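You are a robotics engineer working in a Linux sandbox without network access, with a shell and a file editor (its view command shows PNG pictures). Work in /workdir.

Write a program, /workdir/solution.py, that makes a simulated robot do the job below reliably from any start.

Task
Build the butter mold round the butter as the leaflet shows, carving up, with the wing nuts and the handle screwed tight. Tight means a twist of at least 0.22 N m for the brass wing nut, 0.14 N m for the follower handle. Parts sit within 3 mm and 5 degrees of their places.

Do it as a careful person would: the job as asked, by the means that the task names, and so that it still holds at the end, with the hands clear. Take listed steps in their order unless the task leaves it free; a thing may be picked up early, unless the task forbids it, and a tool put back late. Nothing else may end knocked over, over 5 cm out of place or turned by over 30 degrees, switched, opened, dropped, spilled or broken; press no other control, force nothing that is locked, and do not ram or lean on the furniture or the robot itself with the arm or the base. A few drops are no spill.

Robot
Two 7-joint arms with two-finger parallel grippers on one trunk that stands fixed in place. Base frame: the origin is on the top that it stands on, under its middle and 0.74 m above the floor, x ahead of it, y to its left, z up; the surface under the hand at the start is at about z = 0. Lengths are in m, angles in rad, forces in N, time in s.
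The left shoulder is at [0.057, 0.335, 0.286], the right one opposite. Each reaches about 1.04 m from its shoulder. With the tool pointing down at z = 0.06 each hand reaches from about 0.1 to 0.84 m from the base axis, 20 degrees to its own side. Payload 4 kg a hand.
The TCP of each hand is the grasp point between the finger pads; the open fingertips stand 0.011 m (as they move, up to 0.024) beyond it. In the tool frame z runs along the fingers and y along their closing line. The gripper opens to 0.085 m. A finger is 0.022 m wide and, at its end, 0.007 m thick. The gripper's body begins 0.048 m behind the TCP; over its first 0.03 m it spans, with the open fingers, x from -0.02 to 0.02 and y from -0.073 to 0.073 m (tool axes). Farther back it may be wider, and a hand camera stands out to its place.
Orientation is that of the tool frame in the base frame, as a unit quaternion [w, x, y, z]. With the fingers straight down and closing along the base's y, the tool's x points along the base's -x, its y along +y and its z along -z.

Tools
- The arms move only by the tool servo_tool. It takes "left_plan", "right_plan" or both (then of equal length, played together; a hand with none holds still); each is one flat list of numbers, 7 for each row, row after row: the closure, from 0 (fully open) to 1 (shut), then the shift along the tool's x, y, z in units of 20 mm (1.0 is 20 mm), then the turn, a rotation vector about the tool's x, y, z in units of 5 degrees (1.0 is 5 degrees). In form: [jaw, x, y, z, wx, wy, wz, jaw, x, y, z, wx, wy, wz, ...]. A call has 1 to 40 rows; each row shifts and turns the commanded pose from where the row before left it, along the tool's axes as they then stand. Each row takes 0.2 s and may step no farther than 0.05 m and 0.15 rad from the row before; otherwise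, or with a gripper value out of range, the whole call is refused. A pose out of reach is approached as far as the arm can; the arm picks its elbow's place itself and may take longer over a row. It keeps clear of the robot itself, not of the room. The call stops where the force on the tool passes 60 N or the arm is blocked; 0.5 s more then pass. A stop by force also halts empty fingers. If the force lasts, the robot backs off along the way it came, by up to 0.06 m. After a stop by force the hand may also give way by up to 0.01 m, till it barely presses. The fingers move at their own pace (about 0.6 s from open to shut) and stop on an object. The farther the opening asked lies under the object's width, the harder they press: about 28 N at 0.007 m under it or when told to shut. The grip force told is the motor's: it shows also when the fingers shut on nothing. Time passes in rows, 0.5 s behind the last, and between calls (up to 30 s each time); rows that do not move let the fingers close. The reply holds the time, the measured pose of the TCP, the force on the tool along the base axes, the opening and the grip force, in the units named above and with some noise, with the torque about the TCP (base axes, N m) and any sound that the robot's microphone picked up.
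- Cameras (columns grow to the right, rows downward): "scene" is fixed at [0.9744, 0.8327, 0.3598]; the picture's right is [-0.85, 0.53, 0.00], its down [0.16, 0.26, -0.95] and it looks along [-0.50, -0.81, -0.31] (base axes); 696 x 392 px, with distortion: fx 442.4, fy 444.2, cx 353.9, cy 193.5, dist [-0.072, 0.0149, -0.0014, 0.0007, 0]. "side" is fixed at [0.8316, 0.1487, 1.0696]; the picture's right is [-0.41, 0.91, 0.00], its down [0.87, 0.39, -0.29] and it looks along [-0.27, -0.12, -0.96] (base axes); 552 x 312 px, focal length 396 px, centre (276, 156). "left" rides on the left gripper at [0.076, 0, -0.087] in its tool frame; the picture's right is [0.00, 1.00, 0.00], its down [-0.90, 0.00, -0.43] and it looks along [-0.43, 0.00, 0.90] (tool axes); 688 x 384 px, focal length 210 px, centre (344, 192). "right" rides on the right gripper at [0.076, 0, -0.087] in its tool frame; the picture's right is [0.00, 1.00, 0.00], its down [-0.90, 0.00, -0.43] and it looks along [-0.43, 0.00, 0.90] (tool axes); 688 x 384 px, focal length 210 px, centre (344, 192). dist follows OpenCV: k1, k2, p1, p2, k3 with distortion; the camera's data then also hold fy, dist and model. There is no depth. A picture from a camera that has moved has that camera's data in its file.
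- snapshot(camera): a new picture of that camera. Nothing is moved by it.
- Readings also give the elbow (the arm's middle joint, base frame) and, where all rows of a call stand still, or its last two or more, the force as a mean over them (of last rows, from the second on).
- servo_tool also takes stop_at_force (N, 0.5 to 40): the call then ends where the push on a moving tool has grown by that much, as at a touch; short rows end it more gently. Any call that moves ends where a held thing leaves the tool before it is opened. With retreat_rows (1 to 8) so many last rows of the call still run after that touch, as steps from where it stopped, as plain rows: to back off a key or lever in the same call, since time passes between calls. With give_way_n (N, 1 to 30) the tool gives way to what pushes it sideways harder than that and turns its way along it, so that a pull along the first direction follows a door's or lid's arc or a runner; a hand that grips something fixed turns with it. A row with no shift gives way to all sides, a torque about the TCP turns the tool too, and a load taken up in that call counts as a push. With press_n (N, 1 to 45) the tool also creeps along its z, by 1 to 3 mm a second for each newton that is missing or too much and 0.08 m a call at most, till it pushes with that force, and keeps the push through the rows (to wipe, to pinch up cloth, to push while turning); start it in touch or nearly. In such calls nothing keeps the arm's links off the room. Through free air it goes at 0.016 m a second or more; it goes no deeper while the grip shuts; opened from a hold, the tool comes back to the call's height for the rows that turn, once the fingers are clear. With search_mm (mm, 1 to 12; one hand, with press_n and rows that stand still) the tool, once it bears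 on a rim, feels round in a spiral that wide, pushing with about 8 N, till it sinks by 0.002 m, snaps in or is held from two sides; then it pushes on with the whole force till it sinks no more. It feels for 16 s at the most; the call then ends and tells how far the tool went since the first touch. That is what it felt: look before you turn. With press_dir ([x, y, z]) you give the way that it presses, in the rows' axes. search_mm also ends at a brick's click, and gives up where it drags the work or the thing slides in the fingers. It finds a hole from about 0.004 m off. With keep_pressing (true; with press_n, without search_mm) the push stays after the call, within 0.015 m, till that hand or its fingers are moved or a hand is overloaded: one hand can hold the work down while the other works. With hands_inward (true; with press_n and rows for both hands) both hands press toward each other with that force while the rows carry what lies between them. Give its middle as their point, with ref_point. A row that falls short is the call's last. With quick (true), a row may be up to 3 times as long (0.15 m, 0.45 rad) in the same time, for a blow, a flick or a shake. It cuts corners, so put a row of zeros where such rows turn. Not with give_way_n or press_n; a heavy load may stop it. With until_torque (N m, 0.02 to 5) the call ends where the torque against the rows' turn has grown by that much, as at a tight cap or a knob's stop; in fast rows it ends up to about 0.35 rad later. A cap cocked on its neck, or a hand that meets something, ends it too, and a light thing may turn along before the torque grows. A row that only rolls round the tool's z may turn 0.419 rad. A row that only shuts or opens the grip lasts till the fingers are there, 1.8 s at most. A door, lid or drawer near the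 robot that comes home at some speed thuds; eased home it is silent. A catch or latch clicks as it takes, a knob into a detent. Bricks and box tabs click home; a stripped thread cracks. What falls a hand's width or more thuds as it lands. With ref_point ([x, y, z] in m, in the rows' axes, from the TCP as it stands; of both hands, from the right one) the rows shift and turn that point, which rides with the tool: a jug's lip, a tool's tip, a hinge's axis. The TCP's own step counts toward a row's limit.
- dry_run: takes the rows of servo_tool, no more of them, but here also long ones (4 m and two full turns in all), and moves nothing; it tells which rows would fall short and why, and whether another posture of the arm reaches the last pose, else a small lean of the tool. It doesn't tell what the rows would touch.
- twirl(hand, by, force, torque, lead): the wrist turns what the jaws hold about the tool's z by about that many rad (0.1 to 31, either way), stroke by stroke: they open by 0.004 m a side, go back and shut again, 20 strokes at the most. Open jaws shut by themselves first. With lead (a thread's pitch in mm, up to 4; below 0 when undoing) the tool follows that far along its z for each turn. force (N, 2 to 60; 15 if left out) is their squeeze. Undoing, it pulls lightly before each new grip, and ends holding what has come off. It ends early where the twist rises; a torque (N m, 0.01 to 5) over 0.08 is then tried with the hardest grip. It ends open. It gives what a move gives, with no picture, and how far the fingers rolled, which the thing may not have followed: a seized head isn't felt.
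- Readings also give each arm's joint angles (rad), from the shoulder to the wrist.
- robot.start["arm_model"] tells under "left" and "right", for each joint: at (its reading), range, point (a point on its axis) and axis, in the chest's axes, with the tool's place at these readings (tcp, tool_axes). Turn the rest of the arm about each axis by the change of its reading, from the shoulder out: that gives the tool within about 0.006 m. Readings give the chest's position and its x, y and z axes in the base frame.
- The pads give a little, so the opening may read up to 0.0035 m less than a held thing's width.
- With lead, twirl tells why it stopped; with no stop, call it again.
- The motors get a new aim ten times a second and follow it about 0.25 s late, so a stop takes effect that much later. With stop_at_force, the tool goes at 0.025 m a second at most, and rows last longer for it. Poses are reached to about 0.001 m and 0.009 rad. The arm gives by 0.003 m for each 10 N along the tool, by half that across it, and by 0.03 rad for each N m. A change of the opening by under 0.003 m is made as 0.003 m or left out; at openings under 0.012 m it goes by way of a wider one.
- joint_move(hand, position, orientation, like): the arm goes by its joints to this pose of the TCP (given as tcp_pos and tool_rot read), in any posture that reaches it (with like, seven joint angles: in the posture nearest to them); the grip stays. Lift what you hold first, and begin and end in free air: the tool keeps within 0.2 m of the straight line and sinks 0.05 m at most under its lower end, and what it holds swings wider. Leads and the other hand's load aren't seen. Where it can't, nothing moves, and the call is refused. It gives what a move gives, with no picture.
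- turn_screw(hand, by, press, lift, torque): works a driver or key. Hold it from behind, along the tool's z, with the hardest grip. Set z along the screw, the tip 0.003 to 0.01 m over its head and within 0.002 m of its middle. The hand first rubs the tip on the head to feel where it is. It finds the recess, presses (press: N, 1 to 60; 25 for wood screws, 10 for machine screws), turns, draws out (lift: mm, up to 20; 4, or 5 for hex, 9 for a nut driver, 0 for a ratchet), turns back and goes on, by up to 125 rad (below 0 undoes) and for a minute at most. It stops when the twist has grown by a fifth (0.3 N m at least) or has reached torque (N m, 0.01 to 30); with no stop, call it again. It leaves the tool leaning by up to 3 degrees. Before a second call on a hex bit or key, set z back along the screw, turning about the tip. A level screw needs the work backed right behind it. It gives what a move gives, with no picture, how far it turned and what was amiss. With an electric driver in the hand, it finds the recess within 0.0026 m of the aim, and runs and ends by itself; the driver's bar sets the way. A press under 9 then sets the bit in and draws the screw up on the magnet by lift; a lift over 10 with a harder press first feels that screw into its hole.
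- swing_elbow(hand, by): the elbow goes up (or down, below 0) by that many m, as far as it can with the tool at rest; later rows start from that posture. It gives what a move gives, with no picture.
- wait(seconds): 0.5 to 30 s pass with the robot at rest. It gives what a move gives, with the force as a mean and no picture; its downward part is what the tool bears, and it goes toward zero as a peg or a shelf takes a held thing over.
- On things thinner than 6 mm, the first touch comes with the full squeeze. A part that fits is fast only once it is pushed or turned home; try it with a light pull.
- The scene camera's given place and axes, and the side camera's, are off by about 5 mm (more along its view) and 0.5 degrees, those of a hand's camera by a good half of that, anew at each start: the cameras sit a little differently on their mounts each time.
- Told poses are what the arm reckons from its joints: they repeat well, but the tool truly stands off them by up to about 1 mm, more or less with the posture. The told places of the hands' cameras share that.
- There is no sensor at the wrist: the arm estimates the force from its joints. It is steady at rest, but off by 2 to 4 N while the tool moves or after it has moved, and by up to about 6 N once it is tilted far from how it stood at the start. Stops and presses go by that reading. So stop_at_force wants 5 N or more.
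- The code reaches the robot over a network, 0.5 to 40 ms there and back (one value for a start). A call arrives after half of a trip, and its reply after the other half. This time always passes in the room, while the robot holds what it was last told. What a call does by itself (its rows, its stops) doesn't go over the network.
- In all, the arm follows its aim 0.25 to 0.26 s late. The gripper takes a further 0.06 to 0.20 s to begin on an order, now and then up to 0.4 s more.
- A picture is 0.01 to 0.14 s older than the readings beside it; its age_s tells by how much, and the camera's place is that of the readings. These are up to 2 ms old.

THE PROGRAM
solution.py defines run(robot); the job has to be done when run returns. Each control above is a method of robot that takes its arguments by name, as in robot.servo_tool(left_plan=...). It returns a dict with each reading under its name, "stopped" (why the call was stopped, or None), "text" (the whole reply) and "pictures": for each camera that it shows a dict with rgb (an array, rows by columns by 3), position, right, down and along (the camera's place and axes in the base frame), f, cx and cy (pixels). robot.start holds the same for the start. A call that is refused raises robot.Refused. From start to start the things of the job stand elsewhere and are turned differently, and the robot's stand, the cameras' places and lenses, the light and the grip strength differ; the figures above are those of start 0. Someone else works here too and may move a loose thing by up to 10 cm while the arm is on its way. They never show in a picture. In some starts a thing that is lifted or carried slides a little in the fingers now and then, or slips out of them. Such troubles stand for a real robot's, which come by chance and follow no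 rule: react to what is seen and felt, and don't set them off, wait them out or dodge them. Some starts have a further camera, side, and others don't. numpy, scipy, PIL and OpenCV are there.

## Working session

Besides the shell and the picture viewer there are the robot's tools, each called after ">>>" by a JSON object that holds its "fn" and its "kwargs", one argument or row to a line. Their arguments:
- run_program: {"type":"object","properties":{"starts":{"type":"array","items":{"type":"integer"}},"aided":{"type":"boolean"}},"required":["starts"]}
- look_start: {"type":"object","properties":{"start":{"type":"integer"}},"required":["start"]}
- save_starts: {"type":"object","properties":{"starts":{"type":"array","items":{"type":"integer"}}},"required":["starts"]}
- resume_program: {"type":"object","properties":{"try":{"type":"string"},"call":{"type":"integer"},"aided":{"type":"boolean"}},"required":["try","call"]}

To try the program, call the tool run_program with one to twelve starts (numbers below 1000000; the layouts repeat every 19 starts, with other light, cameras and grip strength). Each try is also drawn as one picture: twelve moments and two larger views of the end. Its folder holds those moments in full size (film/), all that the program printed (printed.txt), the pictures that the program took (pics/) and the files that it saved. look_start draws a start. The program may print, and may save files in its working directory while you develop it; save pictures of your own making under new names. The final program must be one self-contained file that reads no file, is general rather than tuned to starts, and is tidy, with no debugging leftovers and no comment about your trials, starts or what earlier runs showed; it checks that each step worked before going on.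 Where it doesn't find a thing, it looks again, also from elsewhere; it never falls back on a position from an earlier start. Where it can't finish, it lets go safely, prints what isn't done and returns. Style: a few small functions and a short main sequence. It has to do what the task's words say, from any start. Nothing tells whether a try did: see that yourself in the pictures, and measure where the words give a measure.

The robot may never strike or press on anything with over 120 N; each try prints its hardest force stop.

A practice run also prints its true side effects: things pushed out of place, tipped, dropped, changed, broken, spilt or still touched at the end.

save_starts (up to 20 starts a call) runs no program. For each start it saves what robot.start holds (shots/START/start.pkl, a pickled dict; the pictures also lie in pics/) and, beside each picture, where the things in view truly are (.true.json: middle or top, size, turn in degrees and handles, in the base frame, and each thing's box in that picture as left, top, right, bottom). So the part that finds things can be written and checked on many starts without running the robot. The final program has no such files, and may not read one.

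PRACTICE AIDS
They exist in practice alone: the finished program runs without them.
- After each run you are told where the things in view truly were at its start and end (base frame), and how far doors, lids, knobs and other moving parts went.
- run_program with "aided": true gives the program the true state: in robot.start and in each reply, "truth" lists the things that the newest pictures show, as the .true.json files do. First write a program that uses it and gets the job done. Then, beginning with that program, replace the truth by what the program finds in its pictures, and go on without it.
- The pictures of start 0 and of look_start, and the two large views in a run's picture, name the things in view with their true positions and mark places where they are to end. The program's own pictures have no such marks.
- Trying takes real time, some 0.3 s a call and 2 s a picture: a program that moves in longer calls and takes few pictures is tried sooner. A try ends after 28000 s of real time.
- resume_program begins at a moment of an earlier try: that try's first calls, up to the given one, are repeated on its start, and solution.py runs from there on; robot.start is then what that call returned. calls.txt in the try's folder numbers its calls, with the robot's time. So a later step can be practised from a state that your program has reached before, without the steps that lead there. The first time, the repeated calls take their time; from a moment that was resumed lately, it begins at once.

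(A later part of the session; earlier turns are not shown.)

```bash
cd /workdir && cat src/b_vision.py
```

```text
# ---------------------------------------------------------------- things and the gripper

class Thing:
    def __init__(self, kind, pose):
        self.kind, self.pose, self.score, self.step = kind, pose, 0, None

    @property
    def shape(self):
        return SHAPES[self.kind]

    @property
    def middle(self):
        return apply(self.pose, (self.shape.low + self.shape.high) / 2)

    @property
    def upright(self):
        return self.pose[2, 2] > .9


def finger_reach(opening):
    """How far the fingertips stand beyond the TCP: they move on an arc as they close."""
    return np.sqrt(57.5 ** 2 - (opening / 2 - 5.65) ** 2) - 33.3


def gripper_pieces(opening):
    """Pads, finger backs, links and palm in the tool frame."""
    pad, tip = opening / 2, finger_reach(opening)
    link = np.vstack([box(-15, 15, pad + 3, pad + 20, tip - 52, tip - 40), box(-20, 20, 5, 62 + pad / 4, -80, -62)])
    back = np.vstack([box(-11, 11, pad + 6, pad + 11, tip - 20, tip - 17), box(-13, 13, pad + 6, pad + 19, tip - 45, tip - 38)])
    return [*mirrored(box(-11, 11, pad, pad + 7, tip - 38, tip), 1), *mirrored(back, 1), *mirrored(link, 1),
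            box(-17, 17, -42, 42, -70, -48), box(-30, 30, -43, 43, -150, -70)]


# ---------------------------------------------------------------- pictures

class View:
    """One picture of a hand camera, with the pose that the tool had."""

    def __init__(self, picture, tool, opening, camera):
        self.picture, self.tool, self.camera = picture, tool, camera
        self.rgb = cv2.GaussianBlur(picture["rgb"].astype(np.float32), (0, 0), .6)
        self.focal = np.array([picture["f"], picture.get("fy", picture["f"])])
        self.centre = np.array([picture["cx"], picture["cy"]]) - .5
        self.clear = self.mask(apply(tool, piece) for piece in gripper_pieces(opening))
        self.clear[:6] = self.clear[-6:] = self.clear[:, :6] = self.clear[:, -6:] = 0

    @property
    def eye(self):
        return self.tool @ self.camera.mount

    def pixels(self, seen):
        """Where points, given in the camera's frame, appear."""
        flat = seen[..., :2] / np.maximum(seen[..., 2:], 5)
        if "dist" in self.picture:
            k1, k2 = self.picture["dist"][:2]
            r2 = np.minimum((flat ** 2).sum(-1, keepdims=True), 4)
            flat = flat * (1 + k1 * r2 + k2 * r2 ** 2)
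        return flat * self.focal + self.centre

    def project(self, points):
        return self.pixels(apply(inv(self.eye), points))

    def mask(self, pieces):
        """Zero where convex pieces cover the picture, one elsewhere."""
        free = np.ones(self.rgb.shape[:2], np.float32)
        for piece in pieces:
            cv2.fillConvexPoly(free, cv2.convexHull(self.project(piece).round().astype(np.int32)), 0)
        return cv2.erode(free, np.ones((5, 5)))

    def free_of(self, things):
        return self.mask(apply(t.pose, piece) for t in things if t.kind != "tray" for piece in t.shape.pieces)


def sample(image, pixels):
    grid = np.float32(pixels).reshape(len(pixels), -1, 2)
    return cv2.remap(image, grid, None, cv2.INTER_LINEAR).reshape(pixels.shape[:-1] + image.shape[2:])


def ramp(value, zero, one):
    return np.clip((value - zero) / (one - zero), 0, 1)


def table_hue(views):
    """The table top's hue, against which the woods and the brass are told apart."""
    top = np.stack(np.meshgrid(np.arange(360, 680, 5.), np.arange(-560, 560, 5.), [0.]), -1)[:, :, 0]
    colours = np.vstack([sample(v.rgb, v.project(top))[sample(v.clear, v.project(top)) > .9] for v in views])
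    hue, saturation, value = cv2.cvtColor(colours[None] / 255, cv2.COLOR_RGB2HSV)[0].T
    return np.median(hue[(saturation > .22) & (value > .25) & (value < .95) & (hue < 60)])


def likeness(kind, rgb, table_hue):
    """How well colours suit a kind of thing, from 0 to 1. Pale things may be burnt out to white."""
    hue, saturation, value = np.moveaxis(cv2.cvtColor(rgb / 255, cv2.COLOR_RGB2HSV), -1, 0)
    if kind in ("plate", "yoke", "handle"):
        return ramp(hue, table_hue - 1.5, table_hue - 4.5) * ramp(saturation, .3, .42) * ramp(value, .12, .2)
    if kind == "wing nut":
        return ramp(hue, table_hue + 4, table_hue + 9) * ramp(hue, 80, 66) * ramp(saturation, .36, .52)
    if kind == "tray":
        return ramp(saturation, .35, .22)
    pale = ramp(hue, table_hue + 2, table_hue + 7) * ramp(hue, 85, 70) * ramp(saturation, .1, .2) * ramp(value, .3, .5)
    return np.maximum(pale, ramp(value, .93, .98))


# ---------------------------------------------------------------- fitting a part's edges

def visible_edges(view, thing, others):
    """The part's edge samples that the picture should show: points, pixels, normals and their stakes in a score."""
    shape, eye = thing.shape, view.eye[:3, 3]
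    local_eye = apply(inv(thing.pose), eye)
    rays = local_eye - shape.points
    front_a, front_b = (rays * shape.face_a).sum(1) > 0, (rays * shape.face_b).sum(1) > 0
    sharp = (shape.face_a * shape.face_b).sum(1) < .3
    outline = front_a != front_b
    index = np.flatnonzero(outline | (front_a & sharp))
    index = index[~shape.hides(local_eye, shape.points[index])]
    points = apply(thing.pose, shape.points[index])
    pixels = view.project(points)
    if not len(index):
        return points, pixels, pixels, index
    along = unit(view.project(points + shape.tangents[index] @ thing.pose[:3, :3].T) - pixels)
    normals = along[:, ::-1] * (1, -1)
    keep = sample(view.clear, pixels) > .99
    for other in others:
        if other is not thing and other.kind != "tray" and apart(other.pose, thing.pose) < 260:
            back = inv(other.pose)
            keep &= ~other.shape.hides(apply(back, eye), apply(back, points))
    offsets = pixels[None] - pixels[:, None]
    across, lengthwise = (abs((offsets * d[:, None]).sum(-1)) for d in (normals, along))
    crowded = (across > .7) & (across < 2.8) & (lengthwise < 2.2) & (outline[index][None] | ~outline[index][:, None])
    keep &= ~crowded.any(1)
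    index = index[keep]
    direction = abs(shape.tangents[index]).argmax(1)
    rarity = np.sqrt(len(index) / 2 / np.maximum(np.bincount(direction)[direction], 8))
    broadside = np.linalg.norm(np.cross(shape.tangents[index], unit(rays[index])), axis=1)
    return points[keep], pixels[keep], normals[keep], np.where(outline[index], 1, .4) * rarity * broadside


def edge_offsets(view, pixels, normals, reach):
    """For each sample: how far along its normal the best edge lies, and that edge's contrast."""
    steps = np.arange(-reach - 2, reach + 2.01, .25)
    along = normals[:, ::-1] * (1, -1)
    line = pixels[:, None] + steps[:, None] * normals[:, None]
    before, on, after = (sample(view.rgb, line + side * along[:, None]) for side in (-1.2, 0, 1.2))
    profile = (before + on + after) / 3
    contrast = np.linalg.norm(profile[:, 8:] - profile[:, :-8], axis=-1)
    slant = np.linalg.norm(after - before, axis=-1)[:, 4:-4]
    steps, rows = steps[4:-4], np.arange(len(pixels))
    peak = (contrast >= np.roll(contrast, 1, 1)) & (contrast > np.roll(contrast, -1, 1)) & (slant < .6 * contrast + 3)
    merit = peak * (abs(steps) <= reach) * np.sqrt(contrast) * np.exp(-.5 * (steps / reach) ** 2)
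    best = np.clip(merit.argmax(1), 2, len(steps) - 3)
    a, b, c = (contrast[rows, best + k] for k in (-2, 0, 2))
    fine = np.clip(.25 * (a - c) / np.minimum(a - 2 * b + c, -1e-6), -.3, .3)
    return steps[best] + fine, b * (merit.max(1) > 0)


def edge_terms(things, views, others, reach):
    """Edge points, their pixel errors, weights, the errors' gradients in the base frame, and their stakes."""
    terms = [(np.zeros((0, 3)), np.zeros(0), np.zeros(0), np.zeros((0, 3)), np.zeros(0))]
    for thing, view in itertools.product(things, views):
        points, pixels, normals, stakes = visible_edges(view, thing, others)
        if len(points):
            offsets, contrast = edge_offsets(view, pixels, normals, reach)
            slopes = np.stack([((view.project(points + step) - pixels) * normals).sum(1) for step in np.eye(3)], 1)
            terms.append((points, offsets, ramp(contrast, 7, 22), slopes, stakes))
    return map(np.concatenate, zip(*terms))


def twist_rows(axes, points, slopes):
    """The errors' gradients by a shift and turn about the given axes."""
    local, slopes = apply(inv(axes), points), slopes @ axes[:3, :3]
    return np.hstack([slopes, np.radians(np.cross(local, slopes))])


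def robust_step(rows, errors, weights, prior, so_far, scale):
    """A weighted least squares step that ignores stray edges and heeds the prior spreads."""
    step = np.zeros(len(prior))
    for softness in (2, 1.4, 1, 1):
        w = weights / (1 + ((errors - rows @ step) / (scale * softness)) ** 2) ** 2 / EDGE_NOISE ** 2
        step = np.linalg.solve((rows.T * w) @ rows + np.diag(prior ** -2.), (rows.T * w) @ errors - so_far * prior ** -2.)
    return step


EDGE_NOISE = 1.2


def shift(things, motion):
    for thing in things:
        thing.pose = motion @ thing.pose


def fit(things, views, others, spread, axes, reaches=(5, 3, 2, 1.5)):
    """Moves things together onto the pictures' edges and returns that motion. The spread is along the given axes."""
    twist, motion = np.zeros(6), np.eye(4)
    for reach in reaches:
        points, errors, weights, slopes, _ = edge_terms(things, views, others, reach)
        rows = twist_rows(axes @ frame(*twist[:3]), points, slopes)
        twist += robust_step(rows, errors, weights, np.array(spread, float), twist, reach / 2.5)
        before, motion = motion, axes @ from_twist(twist) @ inv(axes)
        shift(things, motion @ inv(before))
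    return motion


def agreement(things, views, others):
    """The share of the expected edges that the pictures show; zero if too little is in sight."""
    _, errors, weights, _, stakes = edge_terms(things, views, others, 2)
    return (stakes * weights * ramp(abs(errors), 1.3, .6)).sum() / max(stakes.sum(), 16)


def refit(things, views, others, spread, axes, nudges=(np.eye(4),), margin=.08):
    """Fits things close to where they are thought to be, or from a nudge if that agrees better by a margin."""
    motion = fit(things, views, others, spread, axes, (3, 2, 1.5))
    score = agreement(things, views, others)
    trials = [(max(score, .35) + margin, score, motion)]
    for nudge in nudges:
        start = axes @ nudge @ inv(axes)
        shift(things, start @ inv(motion))
        motion = fit(things, views, others, 6 * np.array(spread), start @ axes) @ start
        score = agreement(things, views, others)
        trials.append((score, score, motion))
    log("      trials", np.array([trial[1] for trial in trials]))
    _, score, best = max(trials, key=lambda trial: trial[0])
    shift(things, best @ inv(motion))
    return score


def calibrate(camera, base, views):
    """Finds the camera's true place on the hand from pictures of the base taken all round."""
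    prior, total = np.array([30, 30, .5, .05, .05, 20, 3, 3, 6, .4, .4, .4]), np.zeros(12)
    base.pose = frame(*base.pose[:2, 3], 0, heading(base.pose[:, 0]))
    axes, base_before, mount_before = frame(*base.middle), base.pose, camera.mount
    for reach in (7, 5, 3, 2, 1.5, 1.5):
        terms = []
        for view in views:
            points, errors, weights, slopes, _ = edge_terms([base], [view], [], reach)
            terms.append((np.hstack([twist_rows(axes, points, slopes), -twist_rows(view.eye, points, slopes)]),
                          errors, weights))
        total += robust_step(*map(np.concatenate, zip(*terms)), prior, total, reach / 2.5)
        base.pose = axes @ from_twist(total[:6]) @ inv(axes) @ base_before
        camera.mount = mount_before @ from_twist(total[6:])


# ---------------------------------------------------------------- searching for a part

# The ways in which each kind may rest: the pose at no turn, and the height at which its outline is sharpest.
RESTS = {
    "base": [(frame(), 30)],
    "tray": [(frame(), 18)],
    "plate": [(frame(z=12), 24), (frame(z=2), 14)],
    "butter": [(frame(z=4), 56)],
    "side board": [(frame(z=4), 88)],
    "end board": [(frame(z=4), 74)],
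    "yoke": [(frame(z=2), 34)],
    "wing nut": [(frame(z=3), 15), (frame(y=10, z=10, roll=90), 11)],
    "follower": [(frame(z=12), 28), (frame(z=2), 18)],
    "handle": [(frame(y=26, z=15, roll=85), 18), (frame(z=2), 44)],
}


def plan_picture(kind, views, xs, ys, height, known):
    """The pictures, less the known things, on a level plane: two channels of edge direction and one of colour."""
    grid = np.stack([*np.meshgrid(xs, ys), np.full((len(ys), len(xs)), height)], -1)
    total, count = 0, 0
    for view in views:
        pixels = view.project(grid)
        flat, clear = sample(view.rgb, pixels), sample(view.clear * view.free_of(known), pixels)[..., None]
        gx, gy = (cv2.Sobel(flat, -1, *order) / 4 for order in ((1, 0), (0, 1)))
        cos2, sin2, power = (gx * gx - gy * gy).sum(-1), 2 * (gx * gy).sum(-1), (gx * gx + gy * gy).sum(-1)
        total += clear * np.stack([cos2 / (power + 900), sin2 / (power + 900),
                                   likeness(kind, flat, view.camera.table_hue)], -1)
        count += clear
    return cv2.GaussianBlur(np.float32(total / np.maximum(count, 1)), (0, 0), .8)


def outline_from_above(shape, pose, height):
    """Edge points and their directions near a height, as seen from above."""
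    eye = apply(inv(pose), (0, 0, 2000))
    front_a, front_b = ((faces @ unit(eye)) > .05 for faces in (shape.face_a, shape.face_b))
    points, tangents = apply(pose, shape.points), shape.tangents @ pose[:3, :3].T
    keep = (front_a != front_b) & ~shape.hides(eye, shape.points) & (abs(tangents[:, 2]) < .8)
    keep &= abs(points[:, 2] - height) < 10
    return points[keep, :2], np.arctan2(tangents[keep, 1], tangents[keep, 0])


@functools.cache
def template(kind, way, yaw, cell):
    """What plan_picture should look like round the part when it rests in that way."""
    rest, height = RESTS[kind][way]
    shape, pose = SHAPES[kind], frame(yaw=yaw) @ rest
    corners = [apply(pose, piece)[:, :2] / cell for piece in shape.pieces]
    half = int(abs(np.vstack(corners)).max()) + 5
    cos2, sin2, inner = np.zeros((3, 2 * half + 1, 2 * half + 1), np.float32)
    points, directions = outline_from_above(shape, pose, height)
    cols, rows = (points / cell + half).round().astype(int).T
    np.add.at(cos2, (rows, cols), -np.cos(2 * directions) / len(points))
    np.add.at(sin2, (rows, cols), -np.sin(2 * directions) / len(points))
    for piece in corners:
        cv2.fillConvexPoly(inner, cv2.convexHull(np.int32((piece + half) * 16)), 1, shift=4)
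    rim = cv2.dilate(inner, np.ones((7, 7))) - cv2.dilate(inner, np.ones((3, 3)))
    return cos2, sin2, .6 * inner / inner.sum() - .3 * rim / rim.sum()


def candidates(kind, views, area, known, number):
    """The most likely poses of a kind of part within an area (x0, x1, y0, y1)."""
    size = np.linalg.norm(SHAPES[kind].high - SHAPES[kind].low)
    cell = 1.5 * (1 + size // 150)
    xs, ys = (np.arange(low - size / 2, high + size / 2, cell) for low, high in (area[:2], area[2:]))
    inside = ((ys >= area[2]) & (ys <= area[3]))[:, None] & (xs >= area[0]) & (xs <= area[1])
    for way, (rest, height) in enumerate(RESTS[kind]):
        channels = cv2.split(plan_picture(kind, views, xs, ys, height, known))
        one_sided = kind == "side board" or abs(rest[2, 2]) < .9
        best, best_yaw = np.full(inside.shape, -9.), np.zeros(inside.shape)
        for yaw in np.arange(0, 360 if one_sided else 180, min(10, 260 * cell / size)):
            kernels = template(kind, way, yaw, cell)
            score = sum(cv2.filter2D(c, -1, k, borderType=cv2.BORDER_CONSTANT) for c, k in zip(channels, kernels))
            best_yaw[score > best] = yaw
            best = np.maximum(best, score)
        best[~inside] = -9
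        if kind == "wing nut":  # Anything broad of its colour is something else.
            best[cv2.blur(channels[2], (41, 41)) > .3] = -9
        for _ in range(number):
            row, col = np.unravel_index(best.argmax(), best.shape)
            if best[row, col] > .25:
                yield frame(xs[col], ys[row], 0, best_yaw[row, col]) @ rest
            best[max(row - 6, 0):row + 7, max(col - 6, 0):col + 7] = -9


def colour_agreement(thing, views):
    """How well the colours just inside the part's upper edges suit it."""
    points = apply(thing.pose, thing.shape.core)
    points = points[points[:, 2] >= np.median(points[:, 2])]
    total = count = 0
    for view in views:
        pixels = view.project(points)[None]
        clear = sample(view.clear, pixels)
        total += (clear * likeness(thing.kind, sample(view.rgb, pixels), view.camera.table_hue)).sum()
        count += clear.sum()
    return total / max(count, 1)


def overlap(a, b):
    """Whether two things would take up the same room."""
    if "tray" in (a.kind, b.kind):
        return a.kind == b.kind and apart(a.pose, b.pose) < 200
    return any((p.shape.distance(apply(inv(p.pose) @ q.pose, q.shape.core)) < -.5).mean() > .02 for p, q in ((a, b), (b, a)))


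def freedom(thing):
    """How far a thing that rests somewhere may be off a first guess."""
    tilt = 8 if not thing.upright or thing.pose[2, 3] > 14.5 else 1.5 if thing.kind == "yoke" else .15
    return np.array([30, 30, 3, tilt, tilt, 20])


def search(kind, views, area, others, number, guesses=()):
    """Up to that many things of a kind that the pictures show in an area, the surest first."""
    scored = []
    for pose in [*guesses, *candidates(kind, views, area, others, number + 3)]:
        for yaw in (0, 180) if kind == "side board" else (0,):
            thing = Thing(kind, pose @ frame(yaw=yaw))
            fit([thing], views, others, freedom(thing), frame(*thing.middle))
            thing.score = agreement([thing], views, others) * min(1, .3 + colour_agreement(thing, views))
            scored.append(thing)
    found = []
    for thing in sorted(scored, key=lambda thing: -thing.score):
        if thing.score > SURE and len(found) < number and not any(overlap(thing, other) for other in found + others):
            found.append(thing)
            log("found", kind, thing.score, thing.middle, heading(thing.pose[:, 0]), np.degrees(np.arccos(min(1, thing.pose[2, 2]))))
    return found


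SURE = .2


# ---------------------------------------------------------------- other things to be read from a picture

def carving_shows(view, plate):
    """Whether the three rosettes on the plate's upper face look darker than the wood beside them."""
    spots = [(x + dx, y, 12) for x in (-23, 0, 23) for dx, y in itertools.product((-4.5, 4.5), (-4.5, 4.5))]
    rosettes, beside = (sample(view.rgb, view.project(apply(plate.pose, np.multiply(spots, (1, stretch, 1))))).sum(-1)
                        for stretch in (1, 3.4))
    log("carving", np.median(rosettes / beside))
    return np.median(rosettes / beside) < .93


def clutter(view, point, reach):
    """From 0 where a plain surface shows round a point, to 1 where there are edges or it is hidden."""
    steps = np.arange(-reach, reach + 1, 2.)
    pixels = view.project(point + np.stack(np.meshgrid(steps, steps, [0.]), -1)[:, :, 0])
    colours = sample(view.rgb, pixels)
    sharpest = max(np.linalg.norm(np.diff(colours, axis=axis), axis=-1).max() for axis in (0, 1))
    return max(ramp(sharpest, 15, 60), 1 - sample(view.clear, pixels).min())
```

```bash
cd /workdir && cat dev.py mk.py ed.py lg.py t_stock.py dv.py; ls runs | tail -20
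```

```text
# ---------------------------------------------------------------- DEV ONLY
import pickle, base64, traceback, zlib
np.set_printoptions(precision=2, suppress=True, linewidth=220)
_N = [0, 0]; _VIEWS = []; _B = [None]; _T = [None]
def log(*a):
    with open("log.txt", "a") as f:
        print(_N[0], '%d' % _N[1], *[round(float(x), 2) if isinstance(x, (float, np.floating)) else x for x in a], file=f)
class _Robot:
    def __init__(s, r): s.r = r; s.start = r.start; s.Refused = r.Refused
    def __getattr__(s, name):
        def f(**k):
            out = getattr(s.r, name)(**k); _N[0] += 1; _N[1] = out.get('t', _N[1])
            side = k.get("hand") or ("left" if "left_plan" in k else "right" if "right_plan" in k else None)
            with open("calls.log", "a") as fh:
                print(_N[0], name, {a: (len(b) // 7 if "plan" in a else b) for a, b in k.items()}, file=fh, end=" ")
                if side and side + "_tcp_pos" in out:
                    print("p", np.array(out[side + "_tcp_pos"]) * 1000, "F", out[side + "_force"], "T", out[side + "_torque"], "w", round(out[side + "_grip_width"] * 1000, 1), out[side + "_finger_force"],
                          "q7", out[side + "_joint angles"][6], "STOP " + str(out["stopped"]) if out["stopped"] else "", file=fh, end="")
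                print(file=fh)
            if name == "snapshot": _T[0] = out.get("truth")
            with open("texts.log", "a") as fh: print("==", _N[0], name, "\n", out.get("text"), file=fh)
            return out
        return f
def _flat(t):
    return dict(vars(t)) | dict(step=t.step and (*t.step[:5], t.step[5] and tuple(t.step[5]), t.step[6]))
def _state(b):
    return dict(n=_N[0], arms=[{k: v for k, v in vars(a).items() if k not in ("robot", "reading", "held", "grip")} | {"held": b.things.index(a.held) if a.held else None} for a in b.arms],
                loose=[_flat(t) for t in b.loose], mold=[_flat(t) for t in b.mold], rest={k: v for k, v in vars(b).items() if k not in ("arms", "loose", "mold", "failed_grips")})
def _thing(d):
    t = Thing(d["kind"], d["pose"]); vars(t).update(d); t.step = d.get("step") and Step(*d["step"][:5], d["step"][5] and Thread(*d["step"][5]), d["step"][6]); return t
def _restore(b, st):
    b.loose, b.mold = [list(map(_thing, st[k])) for k in ("loose", "mold")]; vars(b).update(st["rest"]); _N[0] = st["n"]
    for a, d in zip(b.arms, st["arms"]):
        vars(a).update(d); a.held = None if d["held"] is None else b.things[d["held"]]
_look = Arm.look
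def _logged_look(self):
    v = _look(self)
    pic = dict(v.picture); pic["rgb"] = cv2.imencode(".png", pic["rgb"])[1]
    with open("views.pkl", "ab") as f: pickle.dump(dict(n=_N[0], side=self.side, picture=pic, tool=v.tool, opening=self.opening, state=_state(_B[0]), truth=_T[0]), f)
    return v
Arm.look = _logged_look
RESUME = None
def run(robot):
    robot = _Robot(robot)
    if "pictures" not in robot.start or "left" not in robot.start["pictures"] or RESUME:
        robot.start = dict(robot.start); robot.start["pictures"] = {s: dict(position=np.zeros(3), right=[1, 0, 0], down=[0, 1, 0], along=[0, 0, 1]) for s in ("left", "right")}
        if "left_tcp_pos" not in robot.start: robot.start.update({k: v for k, v in robot.r.wait(seconds=.5).items() if k != "pictures"}); extra = 1
        else: extra = 0
    bench = _B[0] = Bench(robot); first = 0
    if RESUME:
        first, st = pickle.loads(zlib.decompress(base64.b64decode(RESUME))); _restore(bench, st); _N[0] += extra
    STEPS = [lambda b: b.set_up()] + [lambda b, s=s: do(b, s) for s in LEAFLET] + [inspect]
    try:
        for i in range(first, min(len(STEPS), LAST)):
            log("STEP", i); pickle.dump((i, _state(bench)), open(f"state{i}.pkl", "wb"))
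            STEPS[i](bench)
        log("STEP", i + 1); pickle.dump((i + 1, _state(bench)), open(f"state{i + 1}.pkl", "wb"))
    except Exception as e:
        log(traceback.format_exc()); print("FAILED", repr(e))
    if LAST > 12:
        free_hands(bench)
        for arm in bench.arms: bench.withdraw(arm)
    print(bench.faults)
LAST = 99
"""mk.py [run step] [LAST=n] [extra.py]: dev build; with run+step embeds that state for resume_program."""
import sys,subprocess,base64,zlib,pickle
args=sys.argv[1:];extra=[a for a in args if a.endswith('.py')];sets=[a for a in args if '=' in a];pos=[a for a in args if a not in extra+sets]
subprocess.run([sys.executable,'build.py','dev.py']+extra)
with open('solution.py','a') as f:
    for s in sets: f.write('\n'+s+'\n')
    if pos:
        raw=open(f'runs/{pos[0]}/state{pos[1]}.pkl','rb').read()
        f.write('\nRESUME=%r\n'%base64.b64encode(zlib.compress(raw)));print('resume at call',pickle.loads(raw)[1]['n'])
import py_compile;py_compile.compile('solution.py',doraise=True)
E_='src/e_steps.py';D='src/d_bench.py';B='src/b_vision.py';C='src/c_arm.py';A='src/a_geometry.py'
def sub(f,a,b):
    s=open(f).read(); assert s.count(a)==1,(f,a,s.count(a)); open(f,'w').write(s.replace(a,b))
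def between(f,a,b,new):
    s=open(f).read(); i=s.index(a); j=s.index(b,i); open(f,'w').write(s[:i]+new+s[j:])
import sys,re
run=sys.argv[1];a=int(sys.argv[2]) if len(sys.argv)>2 else 0;b=int(sys.argv[3]) if len(sys.argv)>3 else 1e9
skip=sys.argv[4].split(',') if len(sys.argv)>4 else ['trials']
for l in open(f'runs/{run}/log.txt'):
    m=re.match(r'(\d+) (\d+) ',l)
    if m and a<=int(m[1])<=b and not any(k in l for k in skip): print(re.sub(r' +',' ',l).replace('[ ','[').replace('np.float64','').rstrip()[:190])
"""t_stock.py run... : take_stock on the first survey; prints misses against truth"""
from dv import *
import sys,core
NAMES={'carved plate':'plate','butter block':'butter','side board':'side board','end board':'end board','yoke':'yoke','follower board':'follower','brass wing nut':'wing nut','follower handle':'handle'}
for run in sys.argv[1:]:
    V=views(run);ns=sorted(V);S=[V[n] for n in ns[:8]];later=V[ns[16]]
    cams={s:[V[n].camera for n in ns[16:] if V[n].side==s][0] for s in ('left','right')}
    for v in S: v.camera=cams[v.side]
    truth={}
    for v in S:
        for t in v.truth or []:
            if t['name'] in NAMES: truth[(NAMES[t['name']],tuple(np.round(np.array(t['centre'])*100)))]=np.array(t['centre'])*1000
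    others=[t for t in later.things if t.kind!='wing nut']
    for v in S: pass
    found=search('wing nut',S,TABLE,others,4)
    print(run,[(round(t.score,2),t.middle.round().tolist()) for t in found],'truth',[c.tolist() for (k,_),c in truth.items() if k=='wing nut'])
    xs,ys=np.arange(258,752,1.5),np.arange(-642,642,1.5)
    ch=plan_picture('wing nut',S,xs,ys,15,others)[...,2];b=cv2.blur(ch,(41,41))
    print('   blur at truth',[round(float(b[int((c[1]+642)/1.5),int((c[0]-258)/1.5)]),2) for (k,_),c in truth.items() if k=='wing nut'],'at old finds',[(round(float(b[int((t.middle[1]+642)/1.5),int((t.middle[0]-258)/1.5)]),2)) for t in later.loose if t.kind=='wing nut'])
    cv2.imwrite(f'v/nut_{run}.png',np.uint8(255*np.dstack([ch,ch,ch*.5+.5*(b>.22)]).transpose(1,0,2)))
import pickle,cv2,numpy as np
from core import *
from mont import mont
from ds import draw
np.set_printoptions(precision=2,suppress=True,linewidth=200)
class Cam: pass
def thing(d):
    t=Thing(d['kind'],d['pose']);vars(t).update(d);return t
def views(run):
    out={}
    with open(f'runs/{run}/views.pkl','rb') as f:
        while True:
            try: e=pickle.load(f)
            except EOFError: break
            st=e['state'];c=Cam();vars(c).update(st['arms'][e['side']=='right'])
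            pic=e['picture'];pic['rgb']=cv2.imdecode(pic['rgb'],1)
            v=View(pic,e['tool'],e['opening'],c);v.mold=[thing(d) for d in st['mold']];v.loose=[thing(d) for d in st['loose']];v.things=v.mold+v.loose
            v.held=None if c.held is None else v.things[c.held];v.side=e['side'];v.n=e['n'];v.truth=e.get('truth');v.opening=e['opening'];out[e['n']]=v
    return out
def raw(v,scale=1,box=None):
    im=v.picture['rgb'][...,::-1]
    if box: im=im[box[1]:box[3],box[0]:box[2]]
    return cv2.resize(im,None,fx=scale,fy=scale,interpolation=cv2.INTER_CUBIC)
018_start18
019_start18
020_start18
021_start18
022_start10
022_start2
023_start10
024_start10
025_start100
025_start101
025_start102
025_start103
026_start104
026_start106
026_start107
026_start108
026_start109
026_start110
026_start111
026_start122
```

```bash
cd /workdir && for r in runs/025_* runs/026_*; do echo $r; grep -n "width" $r/log.txt | sed -n 2,3p | tr '\n' ' '; echo; done; python lg.py 026_start122 88 135; sed -n 88,112p runs/026_start122/calls.log | cut -c1-220
```

```text
runs/025_start100
51:91 194 width 49.9 3.0 71:118 240 width 12.1 31.2 
runs/025_start101
49:91 193 width 50.8 5.5 69:118 237 width 12.0 20.0 
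runs/025_start102
48:91 191 width 50.8 4.9 68:118 237 width 11.9 20.6 
runs/025_start103
52:91 196 width 50.7 4.2 72:118 239 width 12.0 23.6 
runs/026_start104
54:128 256 width 50.8 4.7 74:154 299 width 12.1 26.3 
runs/026_start106
53:89 192 width 51.2 3.9 73:116 235 width 12.0 18.3 
runs/026_start107
50:91 192 width 50.8 4.9 70:118 235 width 11.9 29.4 
runs/026_start108
51:91 191 width 50.8 4.9 71:118 234 width 11.9 28.1 
runs/026_start109
53:89 188 width 51.2 4.0 73:114 230 width 12.0 17.5 
runs/026_start110
51:89 190 width 50.7 5.0 71:114 231 width 12.0 31.9 
runs/026_start111
54:93 212 width 50.8 5.2 74:118 250 width 12.0 33.8 
runs/026_start122
51:91 195 width 49.2 1.4 58:105 216 width 49.6 1.6 
88 189 pick butter [643.83 -305.49 2.38 -0.14 0.03 86.69] [0.9 -0.4 -1.7 -0.14 0.1 0.4 ] 0.96
90 193 pick gap -0.46 [0.6 -0.27 0.46 -0.08 -0.27 0.25]
91 195 width 49.2 1.4
91 195 SETBACK the fingers did not close on the butter
99 207 found butter 0.49 [642.66 -307.36 26.81] 85.63 0.02
99 207 best 20 8.0 2
102 212 pick butter [642.91 -308.13 -1.36 0.34 0.45 86.61] [-0.76 -0.32 -5.42 0.49 0.09 0.98] 0.53
104 215 pick gap -0.62 [-0.22 -0.04 0.62 -0.19 -0.25 -0.15]
105 216 width 49.6 1.6
109 221 held [0.28 0.01 0.07 0. 0.02 -0. ] 0.03 49.2
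109 221 mold [-0.29 -0.47 0.11 0. 0. -0.14] 0.96
112 228 held [7.24 -0.5 -6.7 0. 0.37 0.1 ] 0.57 49.2
112 228 mold [-0.07 0.2 0.09 -0. 0. 0.07] 0.98
116 233 lowered -1.81 0.19 [0.4 -0.6 -1.1]
116 233 SETBACK the butter slipped out
124 244 found butter 0.4 [510.56 2.39 75.99] 26.71 16.5
124 244 best 20 7.34 14
128 255 pick butter [507.88 4.98 49.77 7.59 1.26 26.52] [-1.5 -4.07 -0.13 -8.88 0.06 -0.21] 0.52
130 259 pick gap -0.41 [-0.22 1.29 0.24 -0.18 -0.06 -0.09]
131 261 width 48.8 0.0
131 261 SETBACK the fingers did not close on the butter
88 snapshot {'camera': 'right'} 
89 servo_tool {'right_plan': 1} p [ 643.8 -305.8   99.5] F [0.7, 0.0, -0.6] T [-0.15, 0.11, 0.1] w 64.4 0.1 q7 -1.773 
90 servo_tool {'right_plan': 2, 'stop_at_force': 6} p [ 644.  -306.    52.4] F [-0.8, 0.8, -0.1] T [-0.2, -0.07, 0.12] w 64.4 0.1 q7 -1.775 
91 servo_tool {'right_plan': 3} p [ 643.7 -305.5   52.1] F [0.3, 0.4, -0.6] T [-0.13, 0.01, 0.1] w 49.2 1.4 q7 -1.78 STOP stopped in row 3 (right hand): the held thing left the tool; the commanded pose is now the measure
92 servo_tool {'right_plan': 3} p [ 643.7 -305.5   52. ] F [-0.1, 0.3, 0.6] T [-0.13, 0.04, 0.1] w 64.4 0.1 q7 -1.78 
93 servo_tool {'right_plan': 2} p [ 642.7 -305.1  112.7] F [0.5, 1.0, -2.1] T [-0.29, 0.13, -0.04] w 64.4 0.1 q7 -1.766 
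94 servo_tool {'right_plan': 11} p [ 629.  -287.8  115.3] F [-0.7, -0.3, -0.8] T [-0.11, -0.15, 0.17] w 85.1 0.1 q7 -1.531 
95 wait {'seconds': 0.5} 
96 snapshot {'camera': 'right'} 
97 servo_tool {'right_plan': 20} p [ 655.  -287.9  115.6] F [0.7, 1.2, -1.2] T [-0.34, 0.14, 0.16] w 85.1 0.0 q7 0.534 
98 wait {'seconds': 0.5} 
99 snapshot {'camera': 'right'} 
100 servo_tool {'right_plan': 8} p [ 642.5 -307.7   99.4] F [0.6, 0.9, -1.4] T [-0.31, 0.29, 0.08] w 64.4 0.0 q7 0.972 
101 wait {'seconds': 0.5} 
102 snapshot {'camera': 'right'} 
103 servo_tool {'right_plan': 1} p [ 644.4 -307.9   99.9] F [0.9, 2.3, -0.1] T [-0.45, 0.36, 0.09] w 64.4 0.0 q7 1.002 
104 servo_tool {'right_plan': 2, 'stop_at_force': 6} p [ 643.3 -308.3   48.5] F [1.6, 1.2, 0.8] T [-0.13, 0.19, 0.23] w 64.4 0.1 q7 0.974 
105 servo_tool {'right_plan': 3} p [ 643.4 -308.2   49.7] F [1.0, 1.2, 0.0] T [-0.12, 0.13, 0.15] w 49.6 1.6 q7 0.974 
106 servo_tool {'right_plan': 1} p [ 643.  -308.    87.9] F [0.9, -0.3, -4.3] T [0.05, 0.1, 0.18] w 49.6 0.6 q7 1.0 
107 servo_tool {'right_plan': 13} p [509.5   0.3 189.4] F [0.5, -0.4, -0.4] T [0.02, 0.16, -0.03] w 49.2 0.1 q7 -0.482 
108 wait {'seconds': 0.5} 
109 snapshot {'camera': 'right'} 
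110 servo_tool {'right_plan': 3, 'stop_at_force': 6} p [509.4  -0.4 110.9] F [-0.6, -1.0, -0.3] T [0.04, -0.04, 0.05] w 49.2 0.1 q7 -0.522 
111 wait {'seconds': 0.5} 
112 snapshot {'camera': 'right'} 
```

```bash
cd /workdir && cat > solution.py <<'E'
def run(robot):
    def size():
        t=robot.snapshot(camera='right').get('truth') or []
        print([ (x['name'],x.get('size')) for x in t if 'butter b' in x['name']])
    size()
    for w in (55.4, 52.3, 49.2):
        r = robot.servo_tool(right_plan=[1-w/85.3,0,0,0,0,0,0]*3)
        print(w, r['right_grip_width'], r['right_finger_force'], r['stopped'])
    size()
    for i in range(3):
        r = robot.wait(seconds=5); print(r['right_grip_width'], r['right_finger_force'])
    r = robot.servo_tool(right_plan=[1-49.2/85.3,0,0,-1,0,0,0]*2); print(r['right_grip_width'], r['right_finger_force'], r['stopped'])
    size()
    for i in range(3):
        r = robot.wait(seconds=10); print(r['right_grip_width'], r['right_finger_force'])
    r = robot.servo_tool(right_plan=[1-49.2/85.3,0,0,1,0,0,0]*2); print(r['right_grip_width'], r['right_finger_force'], r['stopped'])
    r = robot.servo_tool(right_plan=[1-64/85.3,0,0,0,0,0,0]*3)
    size()
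E
grep -n "== 91 " -A12 runs/026_start122/texts.log | cut -c1-260 | head -30
```

```text
1446:== 91 servo_tool 
1447- t: 195.4
1448-left_tcp_pos: [0.48, 0.4503, 0.249]
1449-left_tool_rot: [0.0, 0.94, -0.341, 0.0]
1450-left_force: [-0.6, -0.7, 1.1]
1451-left_mean force: [-0.58, -0.75, 1.07]
1452-left_torque: [0.13, -0.03, 0.05]
1453-left_grip_width: 0.068
1454-left_finger_force: 0.1
1455-left_joint angles: [-0.52, 0.382, -0.337, 1.602, 0.134, 1.182, 0.85]
1456-left_elbow: [0.191, 0.4119, 0.6771]
1457-right_tcp_pos: [0.6437, -0.3055, 0.0521]
1458-right_tool_rot: [-0.001, -0.685, 0.729, -0.003]
```

>>> {"fn": "resume_program", "kwargs": {
  "try": "026_start122",
  "call": 90,
  "aided": true
}}

```text
start 122: the program ran to its end; ended at 249 s after 16 calls; force stops 0; side effects: none; picture: runs/027_start122/film.png
truly, at the start (base frame, m): mold base middle [0.51, 0.0, 0.062], turned 27.0 degrees; carved plate middle [0.435, 0.225, 0.018], turned 90.0 degrees; butter block middle [0.643, -0.306, 0.03], turned 87.0 degrees; side board middle [0.444, -0.294, 0.046], turned 87.0 degrees; end board middle [0.555, -0.361, 0.039], turned 87.0 degrees; yoke middle [0.475, 0.332, 0.02], turned 90.0 degrees; side board middle [0.499, -0.297, 0.046], turned 87.0 degrees; end board middle [0.562, -0.241, 0.039], turned 87.0 degrees; yoke middle [0.516, 0.449, 0.016], turned -77.0 degrees; follower board middle [0.53, 0.225, 0.025], turned 90.0 degrees; brass wing nut middle [0.63, 0.195, 0.014], turned 90.0 degrees; brass wing nut middle [0.631, 0.418, 0.015], turned -45.0 degrees; follower handle middle [0.595, 0.33, 0.019], turned 48.0 degrees; butter mold leaflet middle [0.245, -0.04, 0.133], turned 88.0 degrees; enamel tray middle [0.535, 0.28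, 0.008], turned 90.0 degrees; enamel tray middle [0.554, -0.301, 0.01], turned 87.0 degrees
truly, at the end (base frame, m): mold base middle [0.51, 0.0, 0.062], turned 27.0 degrees; carved plate middle [0.509, 0.0, 0.036], turned -153.0 degrees; butter block middle [0.644, -0.306, 0.03], turned 86.0 degrees; side board middle [0.444, -0.294, 0.046], turned 87.0 degrees; end board middle [0.555, -0.361, 0.039], turned 87.0 degrees; yoke middle [0.475, 0.332, 0.02], turned 90.0 degrees; side board middle [0.499, -0.297, 0.046], turned 87.0 degrees; end board middle [0.562, -0.241, 0.039], turned 87.0 degrees; yoke middle [0.516, 0.449, 0.016], turned -77.0 degrees; follower board middle [0.53, 0.225, 0.025], turned 90.0 degrees; brass wing nut middle [0.63, 0.195, 0.014], turned 90.0 degrees; brass wing nut middle [0.631, 0.418, 0.015], turned -45.0 degrees; follower handle middle [0.596, 0.329, 0.019], turned -10.0 degrees; enamel tray middle [0.554, -0.301, 0.01], turned 87.0 degrees; enamel tray middle [0.535, 0.28, 0.008], turned 90.0 degrees
[('butter block', [0.11, 0.052, 0.052])]
55.4 0.0553 0.0 None
52.3 0.0524 0.6 None
49.2 0.0496 0.0 stopped in row 3 (right hand): the held thing left the tool; the commanded pose is now the measured one
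[('butter block', [0.11, 0.052, 0.052])]
0.0496 0.6
0.0496 0.8
0.0496 0.2
0.0496 0.7 stopped in row 1 (right hand): the held thing left the tool; the commanded pose is now the measured one
[('butter block', [0.11, 0.052, 0.052])]
0.0496 1.5
0.0496 0.5
0.0496 0.1
0.0496 1.1 None
[('butter block', [0.11, 0.052, 0.052])]
```

```bash
cd /workdir && cat > solution.py <<'E'
def run(robot):
    def size():
        t=robot.snapshot(camera='right').get('truth') or []
        print([ (x['name'],x.get('size'),x.get('centre')) for x in t if 'butter b' in x['name']])
    def go(w,dz=0,n=3):
        r = robot.servo_tool(right_plan=[1-w/85.3,0,0,dz,0,0,0]*n)
        print(w, dz, r['right_grip_width'], r['right_finger_force'], r['right_force'], r['stopped'] and r['stopped'][:60])
    for w in (51.2,50.8,50.4,50.0,49.6,49.2,48.8):
        go(55.4); go(w); go(w,0,5)
    size()
    go(55.4); size()
    for w in (48.4,48.0,47.6,47.2,46.8,46.4,46):
        go(55.4); go(w); go(w,0,5)
    go(64); size()
    robot.wait(seconds=30); size()
E
```

```text
(no output)
```

>>> {"fn": "resume_program", "kwargs": {
  "try": "026_start122",
  "call": 90,
  "aided": true
}}

```text
start 122: the program ran to its end; ended at 286 s after 49 calls; force stops 0; side effects: none; picture: runs/028_start122/film.png
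truly, at the start (base frame, m): mold base middle [0.51, 0.0, 0.062], turned 27.0 degrees; carved plate middle [0.435, 0.225, 0.018], turned 90.0 degrees; butter block middle [0.643, -0.306, 0.03], turned 87.0 degrees; side board middle [0.444, -0.294, 0.046], turned 87.0 degrees; end board middle [0.555, -0.361, 0.039], turned 87.0 degrees; yoke middle [0.475, 0.332, 0.02], turned 90.0 degrees; side board middle [0.499, -0.297, 0.046], turned 87.0 degrees; end board middle [0.562, -0.241, 0.039], turned 87.0 degrees; yoke middle [0.516, 0.449, 0.016], turned -77.0 degrees; follower board middle [0.53, 0.225, 0.025], turned 90.0 degrees; brass wing nut middle [0.63, 0.195, 0.014], turned 90.0 degrees; brass wing nut middle [0.631, 0.418, 0.015], turned -45.0 degrees; follower handle middle [0.595, 0.33, 0.019], turned 48.0 degrees; butter mold leaflet middle [0.245, -0.04, 0.133], turned 88.0 degrees; enamel tray middle [0.535, 0.28, 0.008], turned 90.0 degrees; enamel tray middle [0.554, -0.301, 0.01], turned 87.0 degrees
truly, at the end (base frame, m): mold base middle [0.51, 0.0, 0.062], turned 27.0 degrees; carved plate middle [0.509, 0.0, 0.036], turned -153.0 degrees; butter block middle [0.644, -0.306, 0.03], turned 86.0 degrees; side board middle [0.444, -0.294, 0.046], turned 87.0 degrees; end board middle [0.555, -0.361, 0.039], turned 87.0 degrees; yoke middle [0.475, 0.332, 0.02], turned 90.0 degrees; side board middle [0.499, -0.297, 0.046], turned 87.0 degrees; end board middle [0.562, -0.241, 0.039], turned 87.0 degrees; yoke middle [0.516, 0.449, 0.016], turned -77.0 degrees; follower board middle [0.53, 0.225, 0.025], turned 90.0 degrees; brass wing nut middle [0.63, 0.195, 0.014], turned 90.0 degrees; brass wing nut middle [0.631, 0.418, 0.015],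 turned -45.0 degrees; follower handle middle [0.596, 0.329, 0.019], turned -10.0 degrees; enamel tray middle [0.554, -0.301, 0.01], turned 87.0 degrees; enamel tray middle [0.535, 0.28, 0.008], turned 90.0 degrees
55.4 0 0.0553 0.0 [-1.2, 0.8, -1.1] None
51.2 0 0.0517 1.9 [-2.0, 0.7, -0.1] None
51.2 0 0.0517 1.6 [-2.0, 0.9, -0.4] None
55.4 0 0.0557 0.0 [-0.4, 1.2, -0.7] None
50.8 0 0.0511 2.8 [-1.6, 1.2, 0.0] None
50.8 0 0.0511 2.8 [-1.2, 1.1, 0.0] None
55.4 0 0.0553 0.0 [-0.4, 1.0, -0.4] None
50.4 0 0.0511 3.4 [-0.4, 1.0, -0.3] None
50.4 0 0.0511 2.9 [-0.1, 1.2, -0.4] None
55.4 0 0.0553 0.2 [-0.5, 0.9, -0.6] None
50.0 0 0.0524 0.0 [0.3, 1.1, -1.2] stopped in row 3 (right hand): the held thing left the tool;
50.0 0 0.05 1.9 [0.6, 0.8, -0.9] None
55.4 0 0.0547 0.0 [0.4, 1.0, -1.1] None
49.6 0 0.05 1.0 [0.4, 0.7, -1.2] None
49.6 0 0.05 0.6 [0.5, 1.0, -1.5] None
55.4 0 0.0553 0.1 [0.3, 0.9, -1.2] None
49.2 0 0.0496 2.6 [-0.1, 1.0, -0.6] None
49.2 0 0.0496 2.2 [-0.1, 0.8, -0.8] None
55.4 0 0.0557 0.2 [0.3, 0.8, -1.0] None
48.8 0 0.0492 2.8 [0.4, 0.9, -0.5] None
48.8 0 0.0492 3.0 [0.4, 0.9, -0.8] None
[('butter block', [0.11, 0.052, 0.052], [0.644, -0.306, 0.03])]
55.4 0 0.0553 0.1 [0.4, 1.0, -1.4] None
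[('butter block', [0.11, 0.052, 0.052], [0.644, -0.306, 0.03])]
55.4 0 0.0553 0.1 [0.0, 1.0, -1.1] None
48.4 0 0.0492 3.9 [0.2, 0.8, -1.2] None
48.4 0 0.0492 3.9 [0.1, 0.9, -1.2] None
55.4 0 0.0553 0.1 [0.2, 0.9, -1.2] None
48.0 0 0.0485 7.2 [0.5, 0.9, -0.8] None
48.0 0 0.0485 7.5 [0.9, 0.9, -1.2] None
55.4 0 0.0553 0.2 [0.3, 0.8, -1.3] None
47.6 0 0.0488 5.7 [0.7, 0.5, -1.1] None
47.6 0 0.0488 5.7 [1.3, 0.8, -1.0] None
55.4 0 0.0557 0.0 [0.5, 0.5, -1.0] None
47.2 0 0.0485 7.1 [-0.5, 0.4, -0.3] None
47.2 0 0.0485 7.3 [0.2, 0.3, -0.9] None
55.4 0 0.0557 0.2 [0.3, 0.4, -1.5] None
46.8 0 0.0485 8.1 [0.6, 0.3, -1.3] None
46.8 0 0.0485 7.6 [0.6, 0.3, -0.4] None
55.4 0 0.0553 0.0 [-0.1, -0.1, -0.9] None
46.4 0 0.0481 10.7 [0.4, 0.2, -0.5] None
46.4 0 0.0481 10.5 [0.3, 0.1, -0.2] None
55.4 0 0.056 0.0 [0.4, 0.0, -0.4] None
46 0 0.0481 11.4 [1.8, 1.1, 2.1] None
46 0 0.0481 11.4 [-0.5, 0.3, 3.1] None
64 0 0.0636 0.0 [0.4, 0.6, 0.8] None
[('butter block', [0.11, 0.052, 0.052], [0.644, -0.306, 0.03])]
[('butter block', [0.11, 0.052, 0.052], [0.644, -0.306, 0.03])]
```

```bash
cd /workdir && grep -n "left the tool" runs/025_*/calls.log runs/026_*/calls.log | cut -c1-200 | grep -v start122; grep -c . runs/026_start109/calls.log; grep SETBACK runs/025_*/log.txt runs/026_*/log.txt | grep -v start122 | cut -c1-170
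```

```text
runs/025_start100/calls.log:91:91 servo_tool {'right_plan': 3} p [ 625.4 -349.2   52.3] F [-0.3, -0.6, 1.8] T [0.16, -0.24, 0.0] w 49.9 3.0 q7 -1.681 STOP stopped in row 3 (right hand): the held thing
runs/025_start101/calls.log:433:433 servo_tool {'left_plan': 1, 'stop_at_force': 6} p [640.6 210.1  25. ] F [-2.6, -0.1, 0.7] T [-0.03, -0.23, 0.46] w 28.0 0.1 q7 2.217 STOP stopped in row 1 (left han
runs/025_start102/calls.log:152:152 servo_tool {'right_plan': 1} p [ 424.9 -349.3  141.5] F [0.5, -0.2, -0.3] T [0.16, 0.06, 0.05] w 3.2 0.1 q7 -1.663 STOP stopped in row 1 (right hand): the held thin
runs/026_start109/calls.log:400:400 servo_tool {'left_plan': 28} p [627.3 242.8 174.7] F [1.6, 1.6, 1.6] T [-0.32, 0.47, -0.09] w 0.0 18.2 q7 1.381 STOP stopped in row 4 (left hand): the held thing le
runs/026_start109/calls.log:675:675 servo_tool {'left_plan': 19} p [643.5 251.1 114.3] F [1.2, 2.1, -0.1] T [-0.5, 0.19, -0.19] w 29.3 0.0 q7 1.518 STOP stopped in row 19 (left hand): the held thing l
999
runs/025_start100/log.txt:288 534 SETBACK the right arm fell short
runs/025_start100/log.txt:291 539 SETBACK the right arm fell short
runs/025_start100/log.txt:294 542 SETBACK the right arm fell short
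runs/025_start100/log.txt:297 546 SETBACK the right arm fell short
runs/025_start100/log.txt:300 549 SETBACK the right arm fell short
runs/025_start102/log.txt:152 294 SETBACK the right arm stopped in row 1 (right hand): the held thing left the tool; the commanded pose is now the measured one
runs/025_start102/log.txt:518 947 SETBACK the fingers met something at the wing nut
runs/025_start102/log.txt:531 976 SETBACK the fingers met something at the wing nut
runs/025_start103/log.txt:285 521 SETBACK the right arm fell short
runs/025_start103/log.txt:288 525 SETBACK the right arm fell short
runs/025_start103/log.txt:291 530 SETBACK the right arm fell short
runs/025_start103/log.txt:294 533 SETBACK the right arm fell short
runs/025_start103/log.txt:297 537 SETBACK the right arm fell short
runs/026_start106/log.txt:271 491 SETBACK the left arm fell short
runs/026_start106/log.txt:292 527 SETBACK the left arm fell short
runs/026_start106/log.txt:312 561 SETBACK the left arm fell short
runs/026_start106/log.txt:333 598 SETBACK the left arm fell short
runs/026_start106/log.txt:354 633 SETBACK the left arm fell short
runs/026_start109/log.txt:181 341 SETBACK the fingers did not close on the end board
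runs/026_start109/log.txt:192 362 SETBACK the end board is not where it was
runs/026_start109/log.txt:203 382 SETBACK the end board is not where it was
runs/026_start109/log.txt:214 402 SETBACK the end board is not where it was
runs/026_start109/log.txt:400 744 SETBACK the left arm stopped in row 4 (left hand): the held thing left the tool; the commanded pose is now the measured one
runs/026_start109/log.txt:411 763 SETBACK the wing nut is not where it was
runs/026_start109/log.txt:675 1256 SETBACK the left arm stopped in row 19 (left hand): the held thing left the tool; the commanded pose is now the measured one
runs/026_start110/log.txt:451 819 SETBACK the wing nut came off its stud
runs/026_start110/log.txt:563 1053 SETBACK no wing nut is to be seen
runs/026_start110/log.txt:673 1309 SETBACK no wing nut is to be seen
runs/026_start110/log.txt:783 1563 SETBACK no wing nut is to be seen
runs/026_start110/log.txt:893 1817 SETBACK no wing nut is to be seen
```

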